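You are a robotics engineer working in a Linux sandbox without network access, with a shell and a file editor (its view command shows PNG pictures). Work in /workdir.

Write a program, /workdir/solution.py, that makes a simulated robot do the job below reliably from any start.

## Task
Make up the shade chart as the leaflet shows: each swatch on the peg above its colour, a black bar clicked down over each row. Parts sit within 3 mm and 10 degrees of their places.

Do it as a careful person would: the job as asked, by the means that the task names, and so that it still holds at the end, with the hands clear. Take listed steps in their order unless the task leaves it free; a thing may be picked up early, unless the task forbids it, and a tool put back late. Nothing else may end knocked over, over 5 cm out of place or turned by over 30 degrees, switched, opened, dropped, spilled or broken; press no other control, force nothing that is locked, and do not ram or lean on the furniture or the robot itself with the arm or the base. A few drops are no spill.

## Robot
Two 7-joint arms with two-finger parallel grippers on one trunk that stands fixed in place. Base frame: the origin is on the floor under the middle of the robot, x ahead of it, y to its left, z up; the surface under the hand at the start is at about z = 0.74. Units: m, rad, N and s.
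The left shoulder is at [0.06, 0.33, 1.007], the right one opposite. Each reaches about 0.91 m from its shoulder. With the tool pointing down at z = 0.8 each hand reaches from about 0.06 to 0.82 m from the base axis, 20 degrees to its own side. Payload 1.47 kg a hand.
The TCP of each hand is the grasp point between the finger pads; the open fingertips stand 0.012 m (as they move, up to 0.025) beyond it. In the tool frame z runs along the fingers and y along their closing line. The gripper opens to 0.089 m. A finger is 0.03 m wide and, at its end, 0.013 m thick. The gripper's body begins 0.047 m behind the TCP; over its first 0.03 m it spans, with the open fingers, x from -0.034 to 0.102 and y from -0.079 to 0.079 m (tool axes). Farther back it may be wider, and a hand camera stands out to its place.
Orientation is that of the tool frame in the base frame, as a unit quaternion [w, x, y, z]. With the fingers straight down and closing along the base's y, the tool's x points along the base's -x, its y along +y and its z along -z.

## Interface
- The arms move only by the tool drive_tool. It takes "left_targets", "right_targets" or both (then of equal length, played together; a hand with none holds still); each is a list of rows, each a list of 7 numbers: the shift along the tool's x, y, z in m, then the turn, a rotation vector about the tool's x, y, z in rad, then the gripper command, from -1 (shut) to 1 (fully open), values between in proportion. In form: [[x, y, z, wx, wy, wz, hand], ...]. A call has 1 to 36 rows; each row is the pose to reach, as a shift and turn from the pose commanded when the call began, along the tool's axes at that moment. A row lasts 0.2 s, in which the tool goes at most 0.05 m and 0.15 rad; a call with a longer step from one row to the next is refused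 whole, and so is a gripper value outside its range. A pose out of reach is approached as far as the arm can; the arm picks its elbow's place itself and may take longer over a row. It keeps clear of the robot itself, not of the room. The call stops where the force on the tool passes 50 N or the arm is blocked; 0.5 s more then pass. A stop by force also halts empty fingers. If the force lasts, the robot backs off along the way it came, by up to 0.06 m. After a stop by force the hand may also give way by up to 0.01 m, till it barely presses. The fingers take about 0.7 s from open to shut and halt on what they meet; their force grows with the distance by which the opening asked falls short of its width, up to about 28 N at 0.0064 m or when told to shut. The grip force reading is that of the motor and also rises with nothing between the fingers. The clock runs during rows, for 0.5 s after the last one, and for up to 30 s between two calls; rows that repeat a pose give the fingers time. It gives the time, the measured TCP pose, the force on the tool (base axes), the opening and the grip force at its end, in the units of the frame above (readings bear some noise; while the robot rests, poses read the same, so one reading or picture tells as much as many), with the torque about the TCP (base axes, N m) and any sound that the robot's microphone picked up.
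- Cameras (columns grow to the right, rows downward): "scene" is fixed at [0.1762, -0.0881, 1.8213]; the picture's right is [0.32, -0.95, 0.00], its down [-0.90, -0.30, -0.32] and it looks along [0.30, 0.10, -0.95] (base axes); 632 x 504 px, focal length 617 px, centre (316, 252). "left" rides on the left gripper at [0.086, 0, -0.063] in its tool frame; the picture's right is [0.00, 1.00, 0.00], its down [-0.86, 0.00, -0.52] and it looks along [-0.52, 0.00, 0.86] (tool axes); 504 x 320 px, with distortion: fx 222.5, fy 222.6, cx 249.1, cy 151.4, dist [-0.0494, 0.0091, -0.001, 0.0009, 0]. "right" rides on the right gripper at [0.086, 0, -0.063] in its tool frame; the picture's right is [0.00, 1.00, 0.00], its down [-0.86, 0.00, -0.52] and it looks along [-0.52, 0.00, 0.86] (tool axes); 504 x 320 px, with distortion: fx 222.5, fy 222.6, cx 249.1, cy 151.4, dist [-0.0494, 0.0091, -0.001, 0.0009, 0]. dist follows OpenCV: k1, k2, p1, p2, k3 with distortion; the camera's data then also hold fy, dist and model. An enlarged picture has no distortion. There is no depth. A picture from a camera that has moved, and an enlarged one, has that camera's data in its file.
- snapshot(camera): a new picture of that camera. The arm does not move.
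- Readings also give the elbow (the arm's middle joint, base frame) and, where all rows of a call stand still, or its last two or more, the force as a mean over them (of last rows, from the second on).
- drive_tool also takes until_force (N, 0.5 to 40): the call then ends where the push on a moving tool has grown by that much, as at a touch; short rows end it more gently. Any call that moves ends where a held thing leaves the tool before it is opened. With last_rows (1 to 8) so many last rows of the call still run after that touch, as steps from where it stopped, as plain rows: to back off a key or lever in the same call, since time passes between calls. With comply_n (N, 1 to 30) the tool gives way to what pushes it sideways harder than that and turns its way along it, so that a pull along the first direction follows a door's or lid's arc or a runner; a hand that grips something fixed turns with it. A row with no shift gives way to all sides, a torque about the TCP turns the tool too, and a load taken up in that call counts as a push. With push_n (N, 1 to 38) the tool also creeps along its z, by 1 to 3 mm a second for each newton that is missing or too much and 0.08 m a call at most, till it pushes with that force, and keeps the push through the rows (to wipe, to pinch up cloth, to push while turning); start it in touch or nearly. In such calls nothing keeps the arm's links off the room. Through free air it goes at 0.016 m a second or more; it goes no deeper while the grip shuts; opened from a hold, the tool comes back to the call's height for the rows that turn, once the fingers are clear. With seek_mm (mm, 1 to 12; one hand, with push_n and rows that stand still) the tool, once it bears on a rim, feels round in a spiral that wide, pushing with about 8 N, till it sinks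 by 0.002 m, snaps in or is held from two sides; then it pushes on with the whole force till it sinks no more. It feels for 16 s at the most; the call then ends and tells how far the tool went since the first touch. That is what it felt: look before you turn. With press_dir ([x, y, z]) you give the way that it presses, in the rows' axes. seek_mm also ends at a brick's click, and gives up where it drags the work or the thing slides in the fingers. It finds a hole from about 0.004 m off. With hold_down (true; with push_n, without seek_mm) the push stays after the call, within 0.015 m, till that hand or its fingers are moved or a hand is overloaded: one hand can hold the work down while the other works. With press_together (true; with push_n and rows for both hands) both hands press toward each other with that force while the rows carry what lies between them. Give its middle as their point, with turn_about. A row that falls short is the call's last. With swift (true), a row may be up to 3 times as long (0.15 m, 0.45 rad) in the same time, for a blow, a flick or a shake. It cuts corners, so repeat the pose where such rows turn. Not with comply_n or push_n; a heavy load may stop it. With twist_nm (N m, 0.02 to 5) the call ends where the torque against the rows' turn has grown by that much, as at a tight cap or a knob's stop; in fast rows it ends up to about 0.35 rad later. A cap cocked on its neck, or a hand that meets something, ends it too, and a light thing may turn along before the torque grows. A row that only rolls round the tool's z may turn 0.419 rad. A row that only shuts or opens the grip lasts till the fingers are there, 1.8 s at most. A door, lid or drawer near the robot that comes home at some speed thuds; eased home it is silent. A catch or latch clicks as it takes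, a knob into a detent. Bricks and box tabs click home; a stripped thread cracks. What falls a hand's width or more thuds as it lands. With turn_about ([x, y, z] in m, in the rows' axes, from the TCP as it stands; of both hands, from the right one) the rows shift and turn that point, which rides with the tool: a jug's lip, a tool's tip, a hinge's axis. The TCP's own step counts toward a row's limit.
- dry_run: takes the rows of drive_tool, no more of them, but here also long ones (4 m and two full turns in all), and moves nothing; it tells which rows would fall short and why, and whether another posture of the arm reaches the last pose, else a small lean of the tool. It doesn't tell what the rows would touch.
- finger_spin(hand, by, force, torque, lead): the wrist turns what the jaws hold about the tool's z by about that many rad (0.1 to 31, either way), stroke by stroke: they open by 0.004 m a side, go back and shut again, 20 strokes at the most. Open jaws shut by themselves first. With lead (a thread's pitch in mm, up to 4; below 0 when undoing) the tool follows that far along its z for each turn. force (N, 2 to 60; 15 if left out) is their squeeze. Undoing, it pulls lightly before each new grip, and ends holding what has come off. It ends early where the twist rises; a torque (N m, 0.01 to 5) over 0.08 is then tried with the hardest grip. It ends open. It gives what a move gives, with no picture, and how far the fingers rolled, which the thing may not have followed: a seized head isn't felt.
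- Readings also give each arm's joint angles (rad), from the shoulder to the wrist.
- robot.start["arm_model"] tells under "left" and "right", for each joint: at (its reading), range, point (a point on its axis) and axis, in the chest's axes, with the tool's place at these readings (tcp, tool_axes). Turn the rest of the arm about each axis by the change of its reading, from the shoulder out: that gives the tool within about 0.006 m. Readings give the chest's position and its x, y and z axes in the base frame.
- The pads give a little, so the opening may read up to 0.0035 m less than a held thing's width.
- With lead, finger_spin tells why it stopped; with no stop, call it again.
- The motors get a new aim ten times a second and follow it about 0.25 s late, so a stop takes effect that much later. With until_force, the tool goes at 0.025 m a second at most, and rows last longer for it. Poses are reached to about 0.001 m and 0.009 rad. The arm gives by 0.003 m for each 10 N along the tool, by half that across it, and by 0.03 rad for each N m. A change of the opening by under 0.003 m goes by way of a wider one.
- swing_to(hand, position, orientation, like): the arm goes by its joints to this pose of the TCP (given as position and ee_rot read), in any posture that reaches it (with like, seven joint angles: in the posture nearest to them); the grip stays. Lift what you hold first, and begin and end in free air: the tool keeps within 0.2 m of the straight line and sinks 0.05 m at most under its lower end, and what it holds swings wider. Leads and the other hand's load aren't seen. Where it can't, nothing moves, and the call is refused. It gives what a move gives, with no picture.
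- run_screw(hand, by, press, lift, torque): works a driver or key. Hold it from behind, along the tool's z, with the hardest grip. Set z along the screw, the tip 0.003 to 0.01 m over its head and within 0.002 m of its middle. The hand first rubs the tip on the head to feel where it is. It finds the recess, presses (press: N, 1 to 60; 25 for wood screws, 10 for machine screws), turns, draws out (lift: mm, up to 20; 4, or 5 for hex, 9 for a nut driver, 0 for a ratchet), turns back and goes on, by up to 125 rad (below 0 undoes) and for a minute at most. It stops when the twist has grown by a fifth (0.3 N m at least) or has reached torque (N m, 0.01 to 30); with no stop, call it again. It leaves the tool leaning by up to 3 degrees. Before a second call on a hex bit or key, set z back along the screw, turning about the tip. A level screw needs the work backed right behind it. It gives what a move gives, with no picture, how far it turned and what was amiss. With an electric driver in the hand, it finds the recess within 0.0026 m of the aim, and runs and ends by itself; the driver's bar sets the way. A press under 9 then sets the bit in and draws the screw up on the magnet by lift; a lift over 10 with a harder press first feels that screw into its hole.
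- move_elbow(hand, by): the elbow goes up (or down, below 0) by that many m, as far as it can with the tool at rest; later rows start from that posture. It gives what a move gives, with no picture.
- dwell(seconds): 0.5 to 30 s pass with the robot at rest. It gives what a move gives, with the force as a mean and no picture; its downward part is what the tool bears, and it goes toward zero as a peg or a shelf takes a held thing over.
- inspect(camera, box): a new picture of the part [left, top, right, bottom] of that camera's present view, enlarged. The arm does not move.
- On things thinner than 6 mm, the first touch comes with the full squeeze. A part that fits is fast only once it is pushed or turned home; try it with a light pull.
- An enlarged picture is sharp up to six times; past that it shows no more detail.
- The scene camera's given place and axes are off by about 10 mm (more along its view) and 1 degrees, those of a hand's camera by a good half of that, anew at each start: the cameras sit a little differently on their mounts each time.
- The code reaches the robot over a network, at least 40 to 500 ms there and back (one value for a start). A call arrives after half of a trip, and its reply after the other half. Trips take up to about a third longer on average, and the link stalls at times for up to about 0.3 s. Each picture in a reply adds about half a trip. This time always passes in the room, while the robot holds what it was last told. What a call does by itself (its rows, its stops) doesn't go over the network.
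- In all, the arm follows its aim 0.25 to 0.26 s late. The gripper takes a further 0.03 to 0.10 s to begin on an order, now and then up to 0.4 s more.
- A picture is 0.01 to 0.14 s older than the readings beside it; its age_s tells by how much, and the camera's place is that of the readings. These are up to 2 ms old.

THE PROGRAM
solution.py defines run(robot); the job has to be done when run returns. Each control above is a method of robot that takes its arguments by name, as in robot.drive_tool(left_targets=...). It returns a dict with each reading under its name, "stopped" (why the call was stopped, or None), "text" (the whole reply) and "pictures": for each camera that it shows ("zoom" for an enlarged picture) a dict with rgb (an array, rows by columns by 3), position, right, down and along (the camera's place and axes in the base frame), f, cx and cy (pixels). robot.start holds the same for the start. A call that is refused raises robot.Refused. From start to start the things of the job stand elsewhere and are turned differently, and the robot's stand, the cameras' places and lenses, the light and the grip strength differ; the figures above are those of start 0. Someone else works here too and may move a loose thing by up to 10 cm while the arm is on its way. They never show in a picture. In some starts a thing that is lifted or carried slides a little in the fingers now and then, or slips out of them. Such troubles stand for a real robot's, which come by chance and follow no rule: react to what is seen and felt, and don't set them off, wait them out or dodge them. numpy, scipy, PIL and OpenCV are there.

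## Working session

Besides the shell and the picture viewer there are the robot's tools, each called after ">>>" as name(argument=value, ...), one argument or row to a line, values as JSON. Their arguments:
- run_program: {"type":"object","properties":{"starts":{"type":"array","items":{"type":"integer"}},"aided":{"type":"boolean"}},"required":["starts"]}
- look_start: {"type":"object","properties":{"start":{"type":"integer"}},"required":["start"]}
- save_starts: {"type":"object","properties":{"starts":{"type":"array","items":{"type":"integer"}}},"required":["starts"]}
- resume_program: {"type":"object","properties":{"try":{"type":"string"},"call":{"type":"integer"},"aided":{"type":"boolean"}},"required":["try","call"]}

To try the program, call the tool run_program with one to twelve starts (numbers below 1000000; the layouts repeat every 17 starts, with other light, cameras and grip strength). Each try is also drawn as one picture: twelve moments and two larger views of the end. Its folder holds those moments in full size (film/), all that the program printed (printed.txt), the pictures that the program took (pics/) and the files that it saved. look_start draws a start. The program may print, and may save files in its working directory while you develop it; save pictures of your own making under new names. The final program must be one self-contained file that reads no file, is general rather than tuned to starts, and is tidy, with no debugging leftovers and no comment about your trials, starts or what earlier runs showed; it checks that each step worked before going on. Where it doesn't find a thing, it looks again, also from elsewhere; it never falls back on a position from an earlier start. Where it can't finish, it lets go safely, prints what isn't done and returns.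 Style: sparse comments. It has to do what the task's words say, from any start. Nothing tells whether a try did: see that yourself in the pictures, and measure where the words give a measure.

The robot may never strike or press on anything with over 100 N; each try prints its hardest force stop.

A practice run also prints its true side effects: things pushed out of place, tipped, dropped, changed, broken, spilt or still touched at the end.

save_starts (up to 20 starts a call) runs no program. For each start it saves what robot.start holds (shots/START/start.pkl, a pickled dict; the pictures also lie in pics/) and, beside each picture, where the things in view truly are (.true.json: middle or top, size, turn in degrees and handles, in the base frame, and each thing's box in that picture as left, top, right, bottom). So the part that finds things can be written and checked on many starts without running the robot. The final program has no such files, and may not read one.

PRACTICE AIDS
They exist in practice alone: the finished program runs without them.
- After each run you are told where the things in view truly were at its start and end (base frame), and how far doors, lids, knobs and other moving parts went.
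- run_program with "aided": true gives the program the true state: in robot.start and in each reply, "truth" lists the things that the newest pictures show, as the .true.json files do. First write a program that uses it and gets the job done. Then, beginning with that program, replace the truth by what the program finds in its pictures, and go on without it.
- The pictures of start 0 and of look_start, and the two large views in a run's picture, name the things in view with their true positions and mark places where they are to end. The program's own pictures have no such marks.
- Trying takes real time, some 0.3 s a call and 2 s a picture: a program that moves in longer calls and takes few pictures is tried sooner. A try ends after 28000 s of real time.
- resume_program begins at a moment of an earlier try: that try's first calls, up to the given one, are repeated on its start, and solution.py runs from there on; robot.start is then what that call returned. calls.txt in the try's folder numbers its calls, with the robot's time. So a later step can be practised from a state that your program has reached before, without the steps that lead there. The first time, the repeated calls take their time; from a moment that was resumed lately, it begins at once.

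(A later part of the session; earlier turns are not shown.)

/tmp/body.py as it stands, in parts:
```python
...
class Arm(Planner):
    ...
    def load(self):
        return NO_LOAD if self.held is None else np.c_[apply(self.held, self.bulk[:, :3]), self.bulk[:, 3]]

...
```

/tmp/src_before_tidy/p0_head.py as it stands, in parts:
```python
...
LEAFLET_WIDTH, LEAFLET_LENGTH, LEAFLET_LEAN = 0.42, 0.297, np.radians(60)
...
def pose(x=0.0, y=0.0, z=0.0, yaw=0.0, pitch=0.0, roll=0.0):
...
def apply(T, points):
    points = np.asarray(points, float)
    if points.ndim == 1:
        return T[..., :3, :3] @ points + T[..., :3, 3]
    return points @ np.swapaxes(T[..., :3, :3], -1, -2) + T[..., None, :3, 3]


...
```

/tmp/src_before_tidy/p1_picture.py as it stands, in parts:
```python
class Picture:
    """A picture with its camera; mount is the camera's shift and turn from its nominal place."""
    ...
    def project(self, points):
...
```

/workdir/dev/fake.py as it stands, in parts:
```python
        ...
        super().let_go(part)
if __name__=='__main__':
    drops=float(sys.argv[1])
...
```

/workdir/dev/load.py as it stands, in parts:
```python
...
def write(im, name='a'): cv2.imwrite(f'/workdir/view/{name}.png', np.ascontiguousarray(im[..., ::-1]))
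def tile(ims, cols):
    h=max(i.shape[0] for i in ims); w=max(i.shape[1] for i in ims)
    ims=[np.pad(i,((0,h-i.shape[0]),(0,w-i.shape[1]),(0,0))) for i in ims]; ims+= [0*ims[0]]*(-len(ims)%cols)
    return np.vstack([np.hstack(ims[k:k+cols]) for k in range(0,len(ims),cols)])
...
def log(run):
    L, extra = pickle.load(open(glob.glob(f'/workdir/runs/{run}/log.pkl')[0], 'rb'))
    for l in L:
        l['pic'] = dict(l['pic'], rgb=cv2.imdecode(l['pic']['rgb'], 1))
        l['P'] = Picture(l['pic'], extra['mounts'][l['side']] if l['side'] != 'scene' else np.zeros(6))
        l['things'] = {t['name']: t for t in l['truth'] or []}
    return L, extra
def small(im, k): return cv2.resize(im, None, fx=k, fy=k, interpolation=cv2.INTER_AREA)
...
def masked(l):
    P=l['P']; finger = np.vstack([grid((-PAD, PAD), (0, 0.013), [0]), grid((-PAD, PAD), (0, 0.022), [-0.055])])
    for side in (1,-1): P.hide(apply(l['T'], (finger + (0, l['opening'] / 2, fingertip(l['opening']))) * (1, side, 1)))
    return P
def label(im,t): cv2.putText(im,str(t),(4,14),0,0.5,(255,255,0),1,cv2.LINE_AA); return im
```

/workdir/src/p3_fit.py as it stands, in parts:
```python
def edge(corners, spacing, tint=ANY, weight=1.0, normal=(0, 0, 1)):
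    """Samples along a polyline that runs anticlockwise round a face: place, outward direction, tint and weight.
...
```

View /workdir/runs/034_start82/film.png

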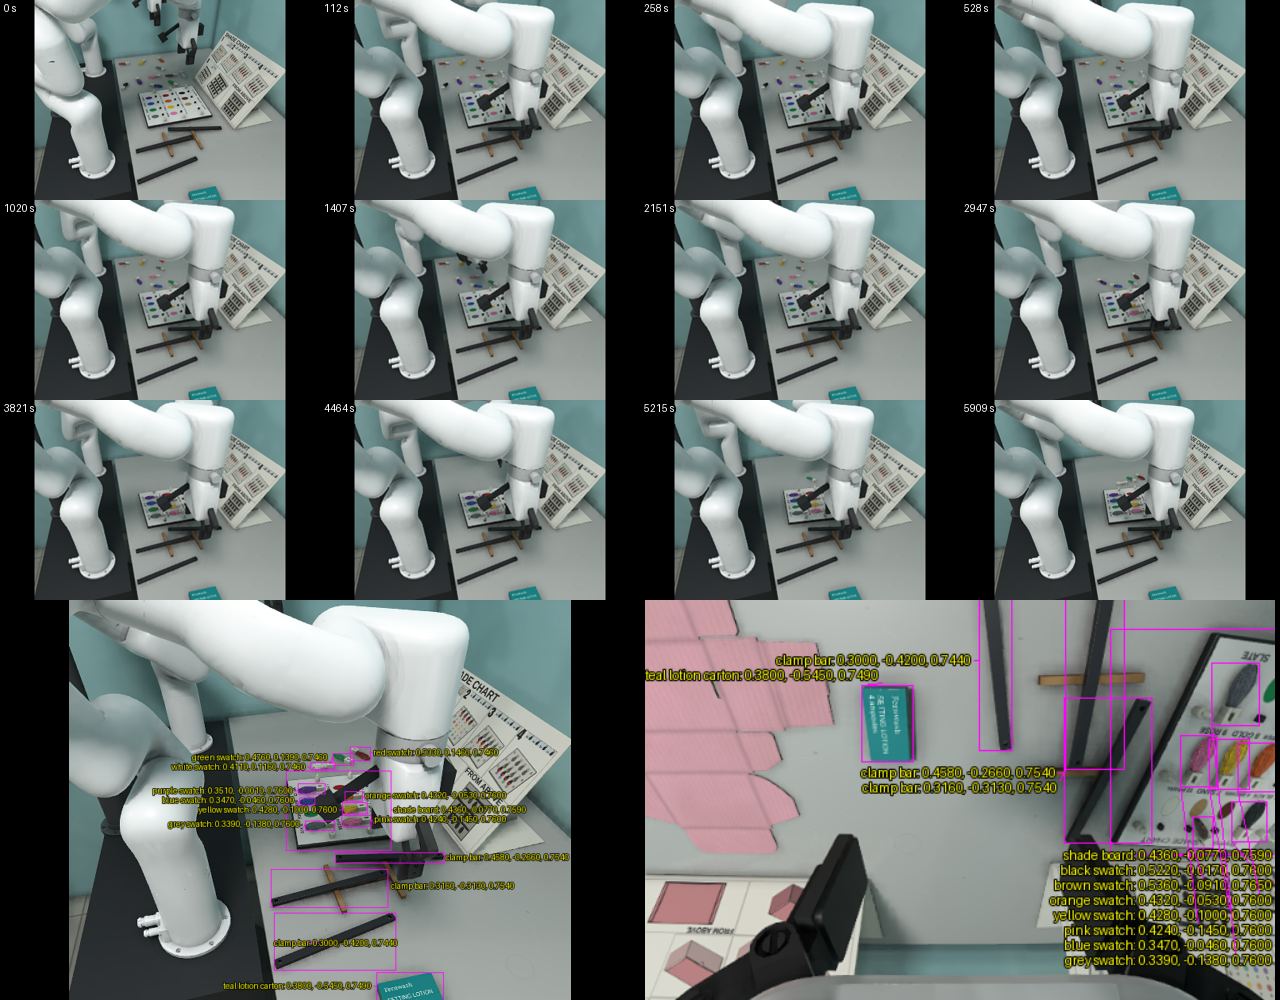

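```bash
cd /workdir; cat src/p4_room.py; grep -n LEAFLET src/p0_head.py; sed -n 1,125p src/p5_parts.py; cat dev/load.py; grep -h "^.*wall 0" runs/*start{14,31,48,65,82}/debug.txt; grep "surveyed" runs/026_start48/debug.txt runs/030_start65/debug.txt | cut -c1-200 | head -3
```

```text
def find_leaflet(pictures, board):
    """The leaflet stands somewhere beyond the board and is brighter than what is round it."""
    top = LEAFLET_LENGTH * np.array([np.cos(LEAFLET_LEAN), 0, np.sin(LEAFLET_LEAN)])
    side = np.array([0, LEAFLET_WIDTH / 2, 0])
    face = (-np.sin(LEAFLET_LEAN), 0, np.cos(LEAFLET_LEAN))
    shape = edge([side, -side, top - side, top + side, side], 0.025, (0.5, 0.3, 0.2), normal=face)
    trials = grid(np.arange(0.14, 0.40, 0.012), np.arange(-0.3, 0.3, 0.02), np.arange(-0.45, 0.46, 0.06))
    trials[:, :2] += board[:2, 3]
    scores = sum(edge_score(p, shape, pose(*trials.T[:2], TABLE, trials[:, 2]), 0.012) for p in pictures)
    found = []
    for x, y, yaw in trials[np.argsort(-scores)[:6]]:
        place = lying(pose(x, y, TABLE, yaw))
        shift, quality = search(pictures, lambda eye: shape, place, (0.01, 0.02, 0.04), 0.012, rounds=3, samples=120)
        found.append((place(*shift), quality))
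    return max(found, key=score)[0]


def find_wall(pictures, board):
    """The y of the wall beside the table: there the colour changes sharply along a straight line."""
    xs, ys = board[0, 3] + np.arange(-0.15, 0.3, 0.015), np.arange(0.40, 0.80, 0.002)
    points = grid(xs, ys, [TABLE]).reshape(len(xs), len(ys), 3)
    steps = []
    for picture in pictures:
        colour = picture.sample(points)
        steps.append(colour[:, :-6, 0] - colour[:, 6:, 0])
    strength = np.nan_to_num(np.tanh(np.vstack(steps) / 0.3)).mean(0)
    return ys[3 + strength.argmax()] + WALL_GAP


31:LEAFLET_WIDTH, LEAFLET_LENGTH, LEAFLET_LEAN = 0.42, 0.297, np.radians(60)
def box(half_x, half_y, height):
    return grid((-half_x, half_x), (-half_y, half_y), (0, height))


TUFT_POINTS = np.array([(x, width * np.cos(a), 0.0047 + depth * np.sin(a))
                        for x, width, depth in zip(*TUFT) for a in np.linspace(0, 2 * np.pi, 12, endpoint=False)])
TAB_FACES = [np.vstack([edge(rectangle(*TAB[:2], z), 0.002), edge(rectangle(*SLOT, z), 0.0013, ANY, 1.5)])
             for z in (0, TAB[2])]
SWATCH_DOUBT = (0.003, 0.003, 0.005, 0.1, 0.15, 0.15)
TURNED_OVER = pose(z=TAB[2], roll=np.pi)


def swatch_model(eye):
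    tuft = silhouette(TUFT_POINTS, eye, 0.003, ANY, 0.6)
    return np.vstack([TAB_FACES[int(eye[2] > 0)], tuft[tuft[:, 0] < -0.016]])


def swatch_guesses(picture, centre, half):
    """Poses near a point at which the picture shows a dark slot in a tab with something like a tuft beside it."""
    step = 0.0013
    frame = pose(*centre)
    tops = picture.plan(raised(frame, TAB[2]), half, half, step).mean(-1)
    tops = np.nan_to_num(tops - np.nanmedian(tops))
    colours = picture.plan(raised(frame, 0.005), half, half, step)
    ground = cv2.medianBlur(np.uint8(40 * np.nan_to_num(colours, nan=np.nanmedian(colours))), 51) / 40
    grain = np.sqrt(blur(((colours - blur(colours, 1)) ** 2).mean(-1), 1.5))
    odd = np.nan_to_num(np.tanh(norm(colours - ground, axis=-1) / 0.6 + grain / 0.15)).astype(np.float32)

    x, y = np.meshgrid(*[np.arange(-50, 51) * step] * 2)
    along, across = abs(y) < SLOT[1] - step / 2, abs(x) < SLOT[0] - step / 2
    slot = along & across
    tab = (abs(x) < TAB[0] - step / 2) & (abs(y) < TAB[1] - step / 2)
    sides = tab & [along & (x > SLOT[0]), along & (x < -SLOT[0]), across & (y > SLOT[1]), across & (y < -SLOT[1])]
    sides = [np.float32(side / side.sum() - slot / slot.sum())[39:-39, 39:-39] for side in sides]
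    tuft = (np.interp(-x, -np.array(TUFT[0]), TUFT[1], right=-1) > abs(y)) & (x < -0.015)
    around = (cv2.dilate(np.uint8(tuft), np.ones((11, 11))) > 0) & ~tuft & (x < -0.02)
    tuft = np.float32(tuft / tuft.sum() - 0.5 * around / around.sum())

    def respond(angle):
        framed = np.min([correlate(tops, turned(side, angle)) for side in sides], 0)
        return np.clip(framed, 0, 0.7) * correlate(odd, turned(tuft, angle))

    best, yaw = best_turn(respond, np.radians(np.arange(0, 360, 15.0)))
    return [at_pixel(frame, best.shape, step, *at, yaw[at]) for at in peaks(best, 8, 0.12)[:30]]


def tuft_colour(picture, T):
    """The tuft's colour against the white of its tab."""
    T = T if T[2, 2] > 0 else T @ TURNED_OVER
    tuft = picture.sample(apply(T, grid(np.linspace(-0.044, -0.02, 12), np.linspace(-0.005, 0.005, 9), [0.008])))
    tab = picture.sample(apply(T, grid(np.linspace(-0.008, 0.008, 9), (-0.006, -0.0045, 0.0045, 0.006), [TAB[2]])))
    return np.median(tuft, 0) - np.median(tab, 0)


def dot_colours(pictures, board):
    """Each dot's colour against the white of the sheet."""
    inside = DOTS[:, None] + grid((-0.007, 0, 0.007), (-0.004, 0, 0.004), [0])
    beside = DOTS[:, None] + grid((-0.008, 0, 0.008), (-0.017, 0.017), [0])
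    dot, sheet = (np.median([p.sample(apply(board, points)) for p in pictures], 2) for points in (inside, beside))
    return np.nanmedian(dot - sheet, 0)


def face_up(pictures, T):
    """The swatch's pose, turned over if need be: strands show on its top, its underside is smooth."""
    x, y = np.meshgrid(np.arange(-0.046, -0.024, 0.0003), np.arange(-0.006, 0.006, 0.0003))
    points = apply(T, np.stack([x, y, 0 * x + 0.006], -1)) + (0, 0, 0.003)
    tufts = [cv2.blur(picture.sample(points).mean(-1), (7, 1)) for picture in pictures]
    grain = abs(np.array([tuft - blur(tuft, 3) for tuft in tufts]))
    if np.isfinite(grain).mean() < 0.3 or (np.nanmedian(grain) > 0.011) == (T[2, 2] > 0):
        return T
    return T @ TURNED_OVER


def fit_swatch(picture, guess):
    """The best fit to a tab at this place, with the tuft at either end; lying flat is preferred."""
    poses = guess @ pose(*grid((-0.001, 0, 0.001), (-0.001, 0, 0.001), [0], np.arange(0, np.pi, 0.1)).T)
    scores = edge_score(picture, TAB_FACES[1], poses, 0.001)
    ways = [T for T in poses[scores.argmax()] @ pose(yaw=[0, np.pi]) if np.isfinite(tuft_colour(picture, T)).all()]
    if scores.max() < 0.5 or not ways:
        return guess, 0
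    flat = max((fit([picture], swatch_model, lying(T), (0.0015, 0.0015, 0.1), 0.0015) for T in ways), key=score)
    if not 0.4 < score(flat) < 0.85:
        return flat
    tilted = max((fit([picture], swatch_model, loose(T), SWATCH_DOUBT, 0.002) for T in ways), key=score)
    return tilted if score(tilted) > score(flat) + 0.05 else flat


def find_swatches(picture, centre, half, possible):
    """Pose, quality and colour of the swatches that lie wholly in the picture, at places that are possible."""
    found = []
    for guess in filter(possible, swatch_guesses(picture, centre, half)):
        T, quality = fit_swatch(picture, guess)
        colour = tuft_colour(picture, T)
        if quality > 0.75 and np.isfinite(colour).all():
            found.append((face_up([picture], T), quality, colour))
    return found


BAR_TOP = edge(rectangle(*BAR), 0.002)
BAR_TOP = np.vstack([BAR_TOP[(abs(BAR_TOP[:, 0]) > BAR[0] - 1e-4) | (np.arange(len(BAR_TOP)) % 3 == 0)]]
                    + [edge(ring((x, 0, BAR[2]), HOLE, HOLE, 12), 0.002) for x in (-POST_Y, POST_Y)])


def bar_model(eye):
    """The top may gleam and the shadow be as dark as the bar, so the edges may have any tint."""
    foot = silhouette(box(*BAR), eye, 0.006, ANY, 0.15)
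    return np.vstack([BAR_TOP, foot[foot[:, 2] < 0.001]])


def bar_guesses(picture, centre, half):
    """Poses near a point at which the picture shows a dark stripe of a bar's size."""
    step = 0.003
    frame = raised(pose(*centre), 0.008)
    light = picture.plan(raised(frame, BAR[2] / 2), half, half, step).max(-1)
    valley = cv2.morphologyEx(np.nan_to_num(light), cv2.MORPH_BLACKHAT, np.ones((11, 11)))
    dark = np.where(np.isfinite(light), np.tanh(valley / 0.4), 0).astype(np.float32)
    x, y = np.meshgrid(*[np.arange(-46, 47) * step] * 2)
    bar = (abs(x) < BAR[0]) & (abs(y) < BAR[1])
    beside = (abs(x) < BAR[0]) & (abs(y) > 0.011) & (abs(y) < 0.019)
    beyond = (abs(x) > BAR[0] + 0.002) & (abs(x) < BAR[0] + 0.015) & (abs(y) < BAR[1])
    model = np.float32(bar / bar.sum() - 0.8 * beside / beside.sum() - 0.2 * beyond / beyond.sum())
    best, yaw = best_turn(lambda a: correlate(dark, turned(model, a)), np.radians(np.arange(0, 180, 2.0)))
    return [at_pixel(frame, best.shape, step, *at, yaw[at]) for at in peaks(best, 5, 0.35)[:6]]


import glob, pickle, time, sys
for f in sorted(glob.glob('/workdir/src/p*.py')): exec(compile(open(f).read(), f, 'exec'))
from truth import truth, start
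np.set_printoptions(precision=4, suppress=True, linewidth=200)
def show(a): return np.clip(np.nan_to_num(np.exp(a))-8,0,255).astype(np.uint8)
def write(im, name='a'): cv2.imwrite(f'/workdir/view/{name}.png', np.ascontiguousarray(im[..., ::-1]))
def tile(ims, cols):
    h=max(i.shape[0] for i in ims); w=max(i.shape[1] for i in ims)
    ims=[np.pad(i,((0,h-i.shape[0]),(0,w-i.shape[1]),(0,0))) for i in ims]; ims+= [0*ims[0]]*(-len(ims)%cols)
    return np.vstack([np.hstack(ims[k:k+cols]) for k in range(0,len(ims),cols)])
def line(im, pic, P, col=(255,0,0), closed=True):
    cv2.polylines(im,[(pic.project(np.array(P))*16).astype(np.int32)],closed,col,1,cv2.LINE_AA,4)
def wrap(a): return (a+np.pi)%(2*np.pi)-np.pi
def true_board(t): return pose(*t['centre'][:2],0.754,np.radians(t['yaw']+90))
def true_swatch(t): return pose(*t['centre'][:2],t['centre'][2]-0.006,np.radians(t['yaw']+90))@pose(0.023)
def log(run):
    L, extra = pickle.load(open(glob.glob(f'/workdir/runs/{run}/log.pkl')[0], 'rb'))
    for l in L:
        l['pic'] = dict(l['pic'], rgb=cv2.imdecode(l['pic']['rgb'], 1))
        l['P'] = Picture(l['pic'], extra['mounts'][l['side']] if l['side'] != 'scene' else np.zeros(6))
        l['things'] = {t['name']: t for t in l['truth'] or []}
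    return L, extra
def small(im, k): return cv2.resize(im, None, fx=k, fy=k, interpolation=cv2.INTER_AREA)
NAMES='black brown beige white red orange yellow pink purple blue green grey'.split()
def dots(im, P, shape, T, col=(255,0,0), k=1):
    for u in P.project(apply(T, shape[:, :3])): cv2.circle(im, tuple((((u+.5)*k-.5)*16).astype(int)), 16, col, -1, cv2.LINE_AA, 4)
def overlay(P, model, T, col=(255,0,0), im=None):
    im = P.data['rgb'].copy() if im is None else im
    dots(im, P, model(apply(inv(T), P.origin)), T, col); return im
def bar_error(T, bars):
    def err(b):
        c=apply(T,(0,0,BAR[2]/2)); a=np.radians(b['yaw']); d=c-b['centre']
        return np.r_[1000*(d[0]*np.cos(a)+d[1]*np.sin(a)),1000*(-d[0]*np.sin(a)+d[1]*np.cos(a)),1000*d[2],np.degrees(wrap(2*(heading(T)-a))/2),abs(np.degrees(np.arcsin(T[2,0])))-b['tilt']]
    return min((err(b) for b in bars),key=norm)
def bright(P,g=0.6): return np.clip((P.data['rgb']/255)**g*255,0,255).astype(np.uint8)
def masked(l):
    P=l['P']; finger = np.vstack([grid((-PAD, PAD), (0, 0.013), [0]), grid((-PAD, PAD), (0, 0.022), [-0.055])])
    for side in (1,-1): P.hide(apply(l['T'], (finger + (0, l['opening'] / 2, fingertip(l['opening']))) * (1, side, 1)))
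    return P
def label(im,t): cv2.putText(im,str(t),(4,14),0,0.5,(255,255,0),1,cv2.LINE_AA); return im
[28 p10] wall 0.500 leaflet [ 0.6213 -0.1009  0.74  ] 0.04
[28 p10] wall 0.500 leaflet [ 0.6205 -0.1006  0.74  ] 0.03
[28 p10] wall 0.502 leaflet [ 0.6209 -0.1018  0.74  ] 0.04
[28 p10] wall 0.496 leaflet [ 0.6199 -0.0905  0.74  ] 0.03
[27 p10] wall 0.498 leaflet [ 0.6155 -0.0904  0.74  ] 0.04
[26 p10] wall 0.494 leaflet [ 0.6191 -0.0162  0.74  ] 0.03
runs/026_start48/debug.txt:[43 p17] surveyed swatch 1:[0.202 0.116 0.74 ] swatch 2:[0.509 0.175 0.752] swatch 3:[0.672 0.168 0.74 ] swatch 4:[0.556 0.19  0.752] swatch 5:[0.258 0.383 0.74 ] swatch 6:[
runs/026_start48/debug.txt:[77 p26] surveyed swatch 1:[0.339 0.089 0.752] swatch 2:[0.51  0.175 0.752] swatch 3:[0.672 0.167 0.74 ] swatch 4:[0.556 0.19  0.752] swatch 5:[0.258 0.383 0.74 ] swatch 6:[
runs/026_start48/debug.txt:[152 p47] surveyed swatch 2:[ 0.54  -0.058  0.766] swatch 3:[0.672 0.168 0.752] swatch 4:[0.556 0.19  0.74 ] swatch 5:[0.258 0.383 0.74 ] swatch 6:[0.47  0.403 0.74 ] swatchgrep: runs/*start31/debug.txt: No such file or directory
```

```bash
cd /workdir/dev; export OPENBLAS_NUM_THREADS=1; cat > x15.py <<'E'
from load import *
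import os
def first(run,n=11):
    f=f'/workdir/dev/cache_{run}.pkl'
    if not os.path.exists(f):
        L,e=pickle.load(open(f'/workdir/runs/{run}/log.pkl','rb')); pickle.dump((L[:n+12],dict(room=e['room'],mounts=e['mounts'])),open(f,'wb'))
    L,e=pickle.load(open(f,'rb')); L=L[:n]
    for l in L:
        l['pic']=dict(l['pic'],rgb=cv2.imdecode(l['pic']['rgb'],1)); l['P']=Picture(l['pic'],e['mounts'][l['side']] if l['side']!='scene' else np.zeros(6)); masked(l)
    return L,e
def outline(im,P,T,col):
    top = LEAFLET_LENGTH * np.array([np.cos(LEAFLET_LEAN), 0, np.sin(LEAFLET_LEAN)]); side = np.array([0, LEAFLET_WIDTH / 2, 0])
    for u in P.project(apply(T,edge([side,-side,top-side,top+side,side],0.01)[:,:3])):
        if np.isfinite(u).all() and abs(u).max()<2000: cv2.circle(im,tuple(u.astype(int).tolist()),2,col,-1)
if __name__=='__main__':
    L,e=first('034_start82'); ims=[]
    for k,l in enumerate(L):
        im=l['pic']['rgb'].copy(); outline(im,l['P'],e['room']['leaflet'],(255,0,0)); outline(im,l['P'],pose(0.62,-0.1,0.74,0.035),(0,255,0)); ims.append(small(label(im,k),0.8))
    write(tile(ims,4))
E
python x15.py; cat ../src/p1_picture.py ../src/p3_fit.py; sed -n 1,40p ../src/p0_head.py
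```

```text
class Picture:
    """A picture with its camera; mount is the camera's shift and turn from its nominal place."""

    def __init__(self, data, mount=(0,) * 6):
        self.data = data
        self.log = np.log(data['rgb'].astype(np.float32) + 8)
        self.remount(mount)

    def remount(self, mount):
        axes = np.array([self.data[k] for k in ('right', 'down', 'along')]).T
        self.origin = self.data['position'] + axes @ mount[:3]
        self.axes = axes @ Rotation.from_rotvec(mount[3:]).as_matrix()
        return self

    def project(self, points):
        d, c = (points - self.origin) @ self.axes, self.data
        depth = np.maximum(d[..., 2], 1e-3)
        x, y = np.clip(d[..., 0] / depth, -1.6, 1.6), np.clip(d[..., 1] / depth, -1.6, 1.6)
        if c.get('dist') is not None:
            k1, k2, p1, p2, k3 = c['dist']
            r = x * x + y * y
            x, y = x * k + 2 * p1 * x * y + p2 * (r + 2 * x * x), y * k + p1 * (r + 2 * y * y) + 2 * p2 * x * y
        return np.stack([x * c['f'] + c['cx'] - 0.5, y * c.get('fy', c['f']) + c['cy'] - 0.5], -1)

    def sample(self, points):
        """Log colours at points in the room; NaN outside the picture."""
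        uv = self.project(points).astype(np.float32)
        flat = uv.reshape(-1, uv.shape[-2], 2)
        colours = cv2.remap(self.log, flat, None, cv2.INTER_LINEAR, borderValue=(np.nan,) * 3)
        return colours.reshape(uv.shape[:-1] + (3,))

    def hide(self, points):
        """Blank out what a convex body covers."""
        cv2.fillConvexPoly(self.log, cv2.convexHull(self.project(points).round().astype(np.int32)), (np.nan,) * 3)

    def plan(self, frame, half_x, half_y, step):
        """The frame's xy plane seen from above, its x along the columns and its y along the rows."""
        nx, ny = round(half_x / step), round(half_y / step)
        x, y = np.meshgrid(np.arange(-nx, nx + 1) * step, np.arange(-ny, ny + 1) * step)
        return self.sample(apply(frame, np.stack([x, y, 0 * x], -1)))

    def pixel(self, point):
        """The size of a pixel at a point."""
        return max((point - self.origin) @ self.axes[:, 2], 0.01) / self.data['f']


def blur(image, sigma):
    """Gaussian blur that ignores NaN."""
    seen = np.isfinite(image).astype(np.float32)
    total = cv2.GaussianBlur(np.nan_to_num(image).astype(np.float32), (0, 0), sigma)
    return total / np.maximum(cv2.GaussianBlur(seen, (0, 0), sigma), 1e-3)


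def turned(template, angle):
    middle = (template.shape[1] - 1) / 2, (template.shape[0] - 1) / 2
    return cv2.warpAffine(template, cv2.getRotationMatrix2D(middle, -np.degrees(angle), 1), template.shape[1::-1])


def correlate(image, template):
    return cv2.filter2D(image, -1, template, borderType=cv2.BORDER_CONSTANT)


def best_turn(respond, angles):
    """For each pixel the best response over the angles, and that angle."""
    best = respond(angles[0])
    which = np.full(best.shape, angles[0])
    for angle in angles[1:]:
        response = respond(angle)
        which[response > best] = angle
        best = np.maximum(best, response)
    return best, which


def peaks(response, radius, least):
    top = (response >= cv2.dilate(response, np.ones((2 * radius + 1,) * 2))) & (response > least)
    return sorted(zip(*np.nonzero(top)), key=lambda at: -response[at])


def at_pixel(frame, shape, step, row, column, yaw):
    return frame @ pose((column - shape[1] // 2) * step, (row - shape[0] // 2) * step, 0, yaw)


def edge(corners, spacing, tint=ANY, weight=1.0, normal=(0, 0, 1)):
    """Samples along a polyline that runs anticlockwise round a face: place, outward direction, tint and weight.

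    The tint is the direction in colour in which the face differs from what is beside it.
    """
    rows = []
    for a, b in itertools.pairwise(np.array(corners, float)):
        out = np.cross(b - a, normal)
        n = max(1, round(norm(out) / spacing))
        rows += [[*(a + (b - a) * (k + 0.5) / n), *out / norm(out), *tint, weight * norm(out) / n] for k in range(n)]
    return np.array(rows)


def rectangle(half_x, half_y, z):
    return [(x * half_x, y * half_y, z) for x, y in ((1, -1), (1, 1), (-1, 1), (-1, -1), (1, -1))]


def ring(middle, half_x, half_y, corners):
    turn = np.linspace(0, 2 * np.pi, corners + 1)
    return np.c_[half_x * np.cos(turn), half_y * np.sin(turn), 0 * turn] + middle


def silhouette(points, eye, spacing, tint=ANY, weight=1.0):
    """Samples along the outline of a convex body as seen from eye."""
    view = eye - points.mean(0)
    view /= norm(view)
    right = np.cross((0.6, 0.8, 0), view)
    rays = points - eye
    hull = ConvexHull(np.c_[rays @ right, rays @ np.cross(view, right)] / -(rays @ view)[:, None]).vertices
    return edge(points[[*hull, hull[0]]], spacing, tint, weight, view)


def contrast(step, shape):
    tint = shape[:, 6:9]
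    return np.where(tint.any(1), (step * tint).sum(-1), norm(step, axis=-1) / 1.7)


def edge_score(picture, shape, poses, gap=0.0):
    """For each pose, how clearly the picture shows the shape's edges there (up to 1)."""
    across = shape[:, 3:6] * max(gap, 1.1 * picture.pixel(np.reshape(poses, (-1, 4, 4))[0, :3, 3]))
    step = picture.sample(apply(poses, shape[:, :3] - across)) - picture.sample(apply(poses, shape[:, :3] + across))
    strength = np.nan_to_num(contrast(step, shape))
    return strength / (abs(strength) + 0.15) @ shape[:, 9] / shape[:, 9].sum()


def search(pictures, model, place, spread, gap, rounds=6, samples=200):
    """The arguments of place(), within about spread of zero, that lay the model best on the pictures' edges."""
    random = np.random.default_rng(0)
    spread = np.array(spread, float)
    best, scatter = np.zeros(len(spread)), np.diag(spread ** 2)
    for k in range(rounds):
        trials = np.vstack([best, random.multivariate_normal(best, scatter, samples * (1 if k else 4))])
        trials = np.clip(trials, -3 * spread, 3 * spread)
        poses = place(*trials.T)
        shapes = [model(apply(inv(poses[0]), p.origin)) for p in pictures]
        scores = np.mean([edge_score(p, shape, poses, gap * 0.7 ** k) for p, shape in zip(pictures, shapes)], 0)
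        top = trials[np.argsort(0.002 * ((trials / spread) ** 2).sum(1) - scores)[:samples // 12]]
        best = top[0]
        scatter = (top - best).T @ (top - best) / len(top) + np.diag((0.15 * 0.7 ** k * spread) ** 2)
    return best, scores.max()


class Sighting:
    """The pixels at which a picture shows the edges of a model that lies near a pose."""

    def __init__(self, picture, model, T, reach):
        eye = apply(inv(T), picture.origin)
        shape = model(eye)
        offsets = np.linspace(-1.5, 1.5, 37)[:, None, None] * max(reach, 3 * picture.pixel(T[:3, 3]))
        points = apply(T, shape[:, :3] + offsets * shape[:, 3:6])
        colours = picture.sample(points)
        seen = np.isfinite(colours).all((0, 2))
        self.picture, self.expected = picture, shape[seen, 9].sum()
        self.coverage = self.expected / shape[:, 9].sum()
        colours = np.exp(np.nan_to_num(colours))
        slope = contrast(-gaussian_filter1d(colours / colours.mean(0), 2.5, axis=0, order=1), shape)
        best = 6 + slope[6:-6].argmax(0)
        index = np.arange(len(shape))
        before, peak, after = (slope[best + k, index] for k in (-1, 0, 1))
        found = seen & (peak > 0.006) & (peak > before) & (peak > after)
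        shift = (before - after)[found] / (2 * (before - 2 * peak + after)[found])
        near, far = (picture.project(points[best + k, index])[found] for k in (0, 1))
        self.pixels = near + shift[:, None] * (far - near)
        self.points = shape[found, :3]
        along = picture.project(apply(T, self.points + 1e-4 * np.cross(shape[found, 3:6], eye - self.points)))
        along -= picture.project(apply(T, self.points))
        self.normals = along[:, ::-1] * (1, -1) / norm(along, axis=1)[:, None]
        self.weights = shape[found, 9]

    def misses(self, T):
        """How far the model at a pose is from each edge, in units of the blur and the model's own error."""
        unit = 0.35 + 0.00015 / self.picture.pixel(T[:3, 3])
        return ((self.picture.project(apply(T, self.points)) - self.pixels) * self.normals).sum(1) / unit

    def agreement(self, T):
        return self.weights @ (abs(self.misses(T)) < 2) / max(self.expected, 1e-6)


def adjust(misses, x, spread, softness=(4, 2, 1, 1, 1)):
    """Robust least squares, with a pull toward zero."""
    spread = np.array(spread, float)
    for scale in softness:
        miss = misses(x)
        slopes = np.array([(misses(x + 0.01 * step) - miss) / 0.01 for step in np.diag(spread)])
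        weighted = slopes / (1 + (miss / scale) ** 2)
        x = x - spread * np.linalg.solve(weighted @ slopes.T + 2 * np.eye(len(x)), weighted @ miss + 2 * x / spread)
    return x


def fit(pictures, model, place, spread, gap):
    """The pose, of those that place() gives, at which the pictures show the model, and the share of its edges found."""
    x, _ = search(pictures, model, place, spread, gap)
    for reach in (0.0012, 0.0006):
        sightings = [Sighting(picture, model, place(*x), reach) for picture in pictures]
        x = adjust(lambda x: np.concatenate([s.misses(place(*x)) for s in sightings]), x, spread)
    T = place(*x)
    return T, sum(s.agreement(T) * s.coverage for s in sightings) / max(sum(s.coverage for s in sightings), 0.3)


def lying(T):
    """The poses of a thing that is shifted and turned on its level."""
    return lambda x, y, yaw: T @ pose(x, y, 0, yaw)


def loose(T):
    return lambda *shift: T @ pose(*shift)


"""Make up the shade chart: swatches onto their pegs row by row, then a bar clicked down over each row."""
import contextlib
import itertools

import cv2
import numpy as np
from scipy.ndimage import gaussian_filter1d
from scipy.optimize import linear_sum_assignment
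from scipy.spatial import ConvexHull, KDTree
from scipy.spatial.distance import cdist
from scipy.spatial.transform import Rotation

# Board frame: origin in the middle of the sheet, x up the page, y to its left.
ROWS = (0.104, 0.018, -0.068)
COLUMNS = (0.069, 0.023, -0.023, -0.069)
PEGS = np.array([(x, y, 0.0) for x in ROWS for y in COLUMNS])
DOTS = PEGS - (0.035, 0, 0)
LABELS = np.vstack([PEGS - (0.064, 0, 0), [(0.130, y, 0) for y in (0.055, 0.0, -0.055)]])
DOT = (0.0167, 0.0107)
SHEET = (0.145, 0.120)
BOARD = (0.149, 0.124, 0.014)
PEG_TOP, POST_Y, POST_SHOULDER, POST_TOP = 0.010, 0.106, 0.012, 0.0235
# Swatch frame: origin under the middle of the tab, the tuft along -x. Bar frame: under its middle, x along it.
TAB = (0.010, 0.008, 0.012)
SLOT = (0.005, 0.0025)
TUFT = ((-0.010, -0.0215, -0.0383, -0.0504, -0.0565), (0.0063, 0.0106, 0.0134, 0.0101, 0.0046),
        (0.005, 0.005, 0.0046, 0.0028, 0.0005))
BAR = (0.115, 0.007, 0.009)
HOLE = 0.0035
# Leaflet frame: origin in the middle of its foot, x to its back.
LEAFLET_WIDTH, LEAFLET_LENGTH, LEAFLET_LEAN = 0.42, 0.297, np.radians(60)
TABLE, WALL_GAP = 0.74, 0.025
# Tool frame.
FULL_OPEN, TIP, PAD, FINGER, FINGER_LINK = 0.089, 0.025, 0.015, 0.013, 0.055
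CAMERA, CAMERA_TILT = np.array([0.086, 0, -0.063]), 0.544
TOOL_DOWN = np.diag([-1.0, 1.0, -1.0, 1.0])
NO_LOAD = np.zeros((0, 4))
ANY, LIGHTER, DARKER = (0, 0, 0), (1 / 3,) * 3, (-1 / 3,) * 3

inv = np.linalg.inv
```

View /workdir/view/a.png

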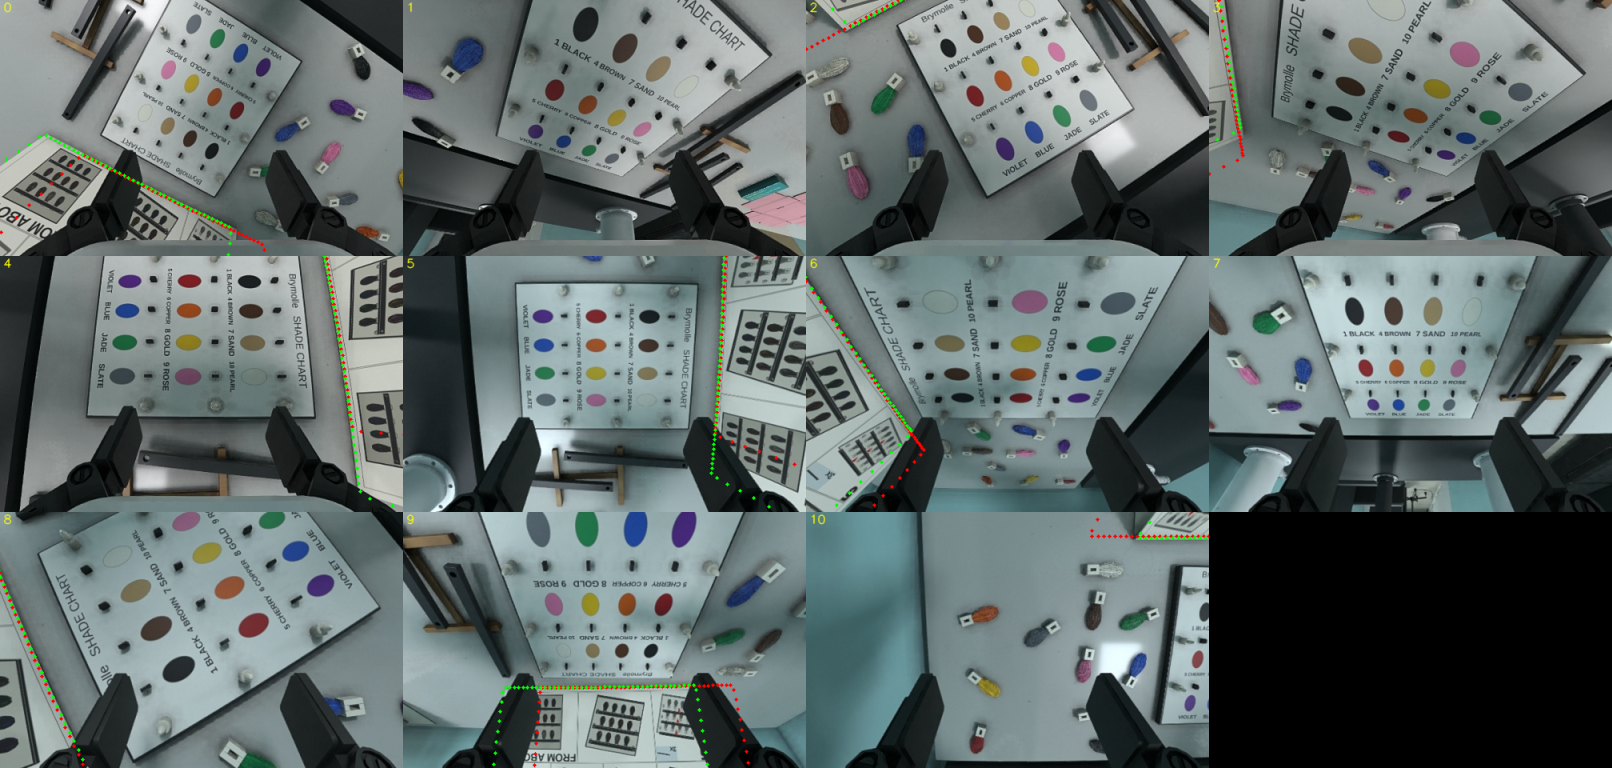

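```bash
cd /workdir/runs/034_start82; grep "TROUBLE\|^.*handle \|examined\|NOTE" debug.txt | awk -F'[][ ]' '$2>1100' | cut -c1-190 | grep -v "to_seat True at.*up \[0. 0. 1.\]" | head -70; ls -la ../*/log.pkl | awk '{print $5, $9}' | tail -50 | tr '\n' ' '
```

```text
[1198 p414] NOTE swing_to ['swing', 'travel', 'go'] ['heard: thud', 'stopped (right hand): the held thing left the tool; the commanded pose is now the measured one'] stopped (right hand): th
[1198 p414] TROUBLE in hover_over_seat Lost it slipped out of the fingers
[1278 p448] handle swatch 4 to_seat False at [ 0.522  -0.109   0.7529] up [ 0.0912 -0.0176  0.9957]
[1286 p451]   fit examine<handle q 0.85 shift [0.7 1.  0.8] [2.8 2.5 1.1] true white d [-0.3  0.1  1.4] yaw 0.1 tilt 0
[1286 p451]   fit examine<handle q 0.86 shift [-0.1 -0.2 -0. ] [-0.8  0.5  0.2] true white d [-0.3  0.3  1.2] yaw -0.1 tilt 0
[1286 p451] examined swatch 4 at [ 0.5225 -0.1081  0.7537] up [0.039  0.0162 0.9991] done False true white d [-0.3  0.3  1.2] yaw -0.1 tilt 0
[1305 p452] handle swatch 12 to_seat False at [ 0.5207 -0.1548  0.754 ] up [0. 0. 1.]
[1313 p455]   fit examine<handle q 0.92 shift [ 0.1 -0.1 -0.3] [ 0.1 -1.1 -0. ] true grey d [0.3 1.1 0.7] yaw -0.3 tilt 0
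[1313 p455]   fit examine<handle q 0.92 shift [0. 0. 0.] [ 0. -0. -0.] true grey d [0.3 1.1 0.7] yaw -0.3 tilt 0
[1313 p455] examined swatch 12 at [ 0.5208 -0.1549  0.7537] up [0.0186 0.0025 0.9998] done False true grey d [0.3 1.1 0.7] yaw -0.3 tilt 0
[1340 p459]   fit examine<handle q 0.91 shift [ 0.2 -0.1 -0.3] [ 0.  -0.5  0.3] true brown d [0.3 0.3 0.5] yaw -0.8 tilt 0
[1340 p459]   fit examine<handle q 0.91 shift [-0.  0. -0.] [0. 0. 0.] true brown d [0.3 0.3 0.5] yaw -0.9 tilt 0
[1340 p459] examined swatch 2 at [0.5034 0.1851 0.7397] up [0.0091 0.0011 1.    ] done False true brown d [0.3 0.3 0.5] yaw -0.9 tilt 0
[1396 p479] handle swatch 3 to_seat True at [ 0.5216 -0.0632  0.7547] up [0.0228 0.0158 0.9996]
[1402 p482]   fit examine<handle q 0.93 shift [-0.   0.3 -1.1] [-0.7  0.7  0.2] true brown d [-0.5  0.2  0.6] yaw -0.7 tilt 0
[1402 p482]   fit examine<handle q 0.93 shift [ 0. -0. -0.] [-0.1 -0.  -0. ] true brown d [-0.5  0.2  0.6] yaw -0.7 tilt 0
[1402 p482] examined swatch 3 at [ 0.5216 -0.0629  0.7537] up [0.0118 0.0025 0.9999] done False true brown d [-0.5  0.2  0.6] yaw -0.7 tilt 0
[1435 p490]   fit examine<handle q 0.88 shift [ 0.3 -0.3 -0.2] [-0.1 -0.9 -0. ] true white d [0.2 1.4 0.6] yaw -1.5 tilt 0
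[1435 p490]   fit examine<handle q 0.87 shift [0. 0. 0.] [ 0.  -0.2 -0.1] true white d [0.1 1.4 0.6] yaw -1.4 tilt 0
[1435 p490] examined swatch 4 at [0.4968 0.289  0.7398] up [ 0.019  -0.0011  0.9998] done False true white d [0.1 1.4 0.6] yaw -1.4 tilt 0
[1462 p495] handle swatch 9 to_seat True at [0.2992 0.1665 0.7449] up [0.0009 0.0224 0.9997]
[1468 p498]   fit examine<handle q 0.92 shift [ 4.1 -0.9 -5. ] [-1.6 -0.5 -0.9] true purple d [0.6 0.9 0.3] yaw -1.1 tilt 0
[1468 p498]   fit examine<handle q 0.91 shift [-0.  0. -0.] [0. 0. 0.] true purple d [0.6 0.9 0.3] yaw -1.1 tilt 0
[1468 p498] examined swatch 9 at [0.2975 0.1703 0.7399] up [ 0.0089 -0.0053  0.9999] done False true purple d [0.6 0.9 0.3] yaw -1.1 tilt 0
[1573 p519]   fit examine<handle q 0.94 shift [ 0.3  0.2 -0.2] [ 0.3 -0.7 -0.2] true grey d [-0.1  0.5  0.5] yaw -0.4 tilt 0
[1573 p519]   fit examine<handle q 0.94 shift [-0. -0. -0.] [-0.1  0.1 -0. ] true grey d [-0.1  0.5  0.5] yaw -0.3 tilt 0
[1573 p519] examined swatch 12 at [0.4493 0.1735 0.7398] up [0.0111 0.0039 0.9999] done False true grey d [-0.1  0.5  0.5] yaw -0.3 tilt 0
[1697 p567] TROUBLE in survey Lost it was not found
[1778 p601] TROUBLE in survey Lost it was not found
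[1860 p635] TROUBLE in survey Lost it was not found
[1940 p669] TROUBLE in survey Lost it was not found
[2021 p703] TROUBLE in survey Lost it was not found
[2101 p737] TROUBLE in survey Lost it was not found
[2182 p771] TROUBLE in survey Lost it was not found
[2207 p784] handle swatch 2 to_seat True at [ 0.351  -0.1054  0.7596] up [-0.075  -0.0593  0.9954]
[2213 p787]   fit examine<handle q 0.79 shift [ 1.9  3.4 -5.3] [ 3.8 -3.1 -1.3] true yellow d [-39.5   1.5  -1.3] yaw -179.9 tilt 0
[2213 p787]   fit examine<handle q 0.79 shift [ 0. -0. -0.] [-0.  0.  0.] true yellow d [-39.5   1.5  -1.3] yaw -180.0 tilt 0
[2213 p787] examined swatch 2 at [ 0.3496 -0.1085  0.7539] up [-0.0217  0.0052  0.9998] done False true yellow d [-39.5   1.5  -1.3] yaw -180.0 tilt 0
[2241 p792] handle swatch 2 to_seat True at [ 0.522  -0.063   0.7657] up [-0.0018  0.0001 -1.    ]
[2247 p795]   fit examine<handle q 0.60 shift [ 0.2 -0.5  0.3] [3.  8.6 3.1] true green d [43.7 -0.4  2.6] yaw -176.4 tilt 0
[2247 p795]   fit examine<handle q 0.60 shift [0. 0. 0.] [-0.  0.  0.] true green d [43.7 -0.4  2.6] yaw -176.4 tilt 0
[2247 p795] examined swatch 2 at [ 0.5222 -0.0625  0.7654] up [ 0.1473 -0.0552 -0.9875] done False true green d [43.7 -0.4  2.6] yaw -176.4 tilt 0
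[2349 p831] TROUBLE in survey Lost it was not found
[2349 p831] handle swatch 4 to_seat False at [ 0.5294 -0.1244  0.754 ] up [0. 0. 1.]
[2355 p834]   fit examine<handle q 0.91 shift [-0.2  0.6 -0.4] [ 1.1 -2.3  2.7] true white d [1.  1.  1.3] yaw -0.8 tilt 0
[2355 p834]   fit examine<handle q 0.90 shift [-0.1 -0.   0. ] [-0.2  0.3  0. ] true white d [1.  1.  1.2] yaw -0.8 tilt 0
[2355 p834] examined swatch 4 at [ 0.5289 -0.124   0.7536] up [0.034  0.016  0.9993] done False true white d [1.  1.  1.2] yaw -0.8 tilt 0
[2458 p870] handle swatch 2 to_seat True at [ 0.4601 -0.0081  0.7577] up [0.0574 0.0104 0.9983]
[2465 p873]   fit examine<handle q 0.92 shift [-0.5 -1.2 -4. ] [ 0.2  2.6 -0.9] true red d [-0.9  0.5  0.6] yaw -0.8 tilt 0
[2465 p873]   fit examine<handle q 0.91 shift [ 0. -0. -0.] [-0.1 -0.  -0. ] true red d [-0.9  0.5  0.6] yaw -0.8 tilt 0
[2465 p873] examined swatch 2 at [ 0.4598 -0.0092  0.7537] up [0.0117 0.0128 0.9999] done False true red d [-0.9  0.5  0.6] yaw -0.8 tilt 0
[2517 p889] TROUBLE in put_on Trouble it does not go onto its seat
35454992 ../016_start2/log.pkl 27465439 ../016_start3/log.pkl 33599134 ../016_start4/log.pkl 10268180 ../016_start8/log.pkl 7639441 ../017_start0/log.pkl 7494529 ../017_start11/log.pkl 9124902 ../017_start12/log.pkl 6767804 ../017_start5/log.pkl 6340564 ../017_start7/log.pkl 22808998 ../018_start0/log.pkl 22674742 ../018_start11/log.pkl 23104109 ../018_start15/log.pkl 21936516 ../018_start7/log.pkl 701 ../020_start6/log.pkl 37342921 ../021_start2/log.pkl 39495281 ../022_start14/log.pkl 31164776 ../023_start0/log.pkl 35095392 ../023_start11/log.pkl 33147569 ../023_start14/log.pkl 33780877 ../023_start7/log.pkl 39100956 ../023_start9/log.pkl 29727880 ../025_start18/log.pkl 34073575 ../025_start20/log.pkl 34493678 ../025_start21/log.pkl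 34598726 ../025_start23/log.pkl 29134276 ../025_start29/log.pkl 46239232 ../025_start30/log.pkl 31634348 ../025_start32/log.pkl 32124729 ../025_start33/log.pkl 15658850 ../026_start34/log.pkl 20728371 ../026_start36/log.pkl 11176649 ../026_start39/log.pkl 23904967 ../026_start42/log.pkl 17714158 ../026_start45/log.pkl 24055513 ../026_start48/log.pkl 2184674 ../029_start2/log.pkl 24229755 ../030_start51/log.pkl 15629533 ../030_start56/log.pkl 33568291 ../030_start62/log.pkl 19637431 ../030_start63/log.pkl 12831795 ../030_start65/log.pkl 18155047 ../030_start66/log.pkl 5133827 ../031_start12/log.pkl 2820143 ../032_start63/log.pkl 11132789 ../033_start109/log.pkl 11178453 ../033_start110/log.pkl 13416074 ../033_start114/log.pkl 12214883 ../034_start68/log.pkl 11761861 ../034_start77/log.pkl 73588896 ../034_start82/log.pkl 
```

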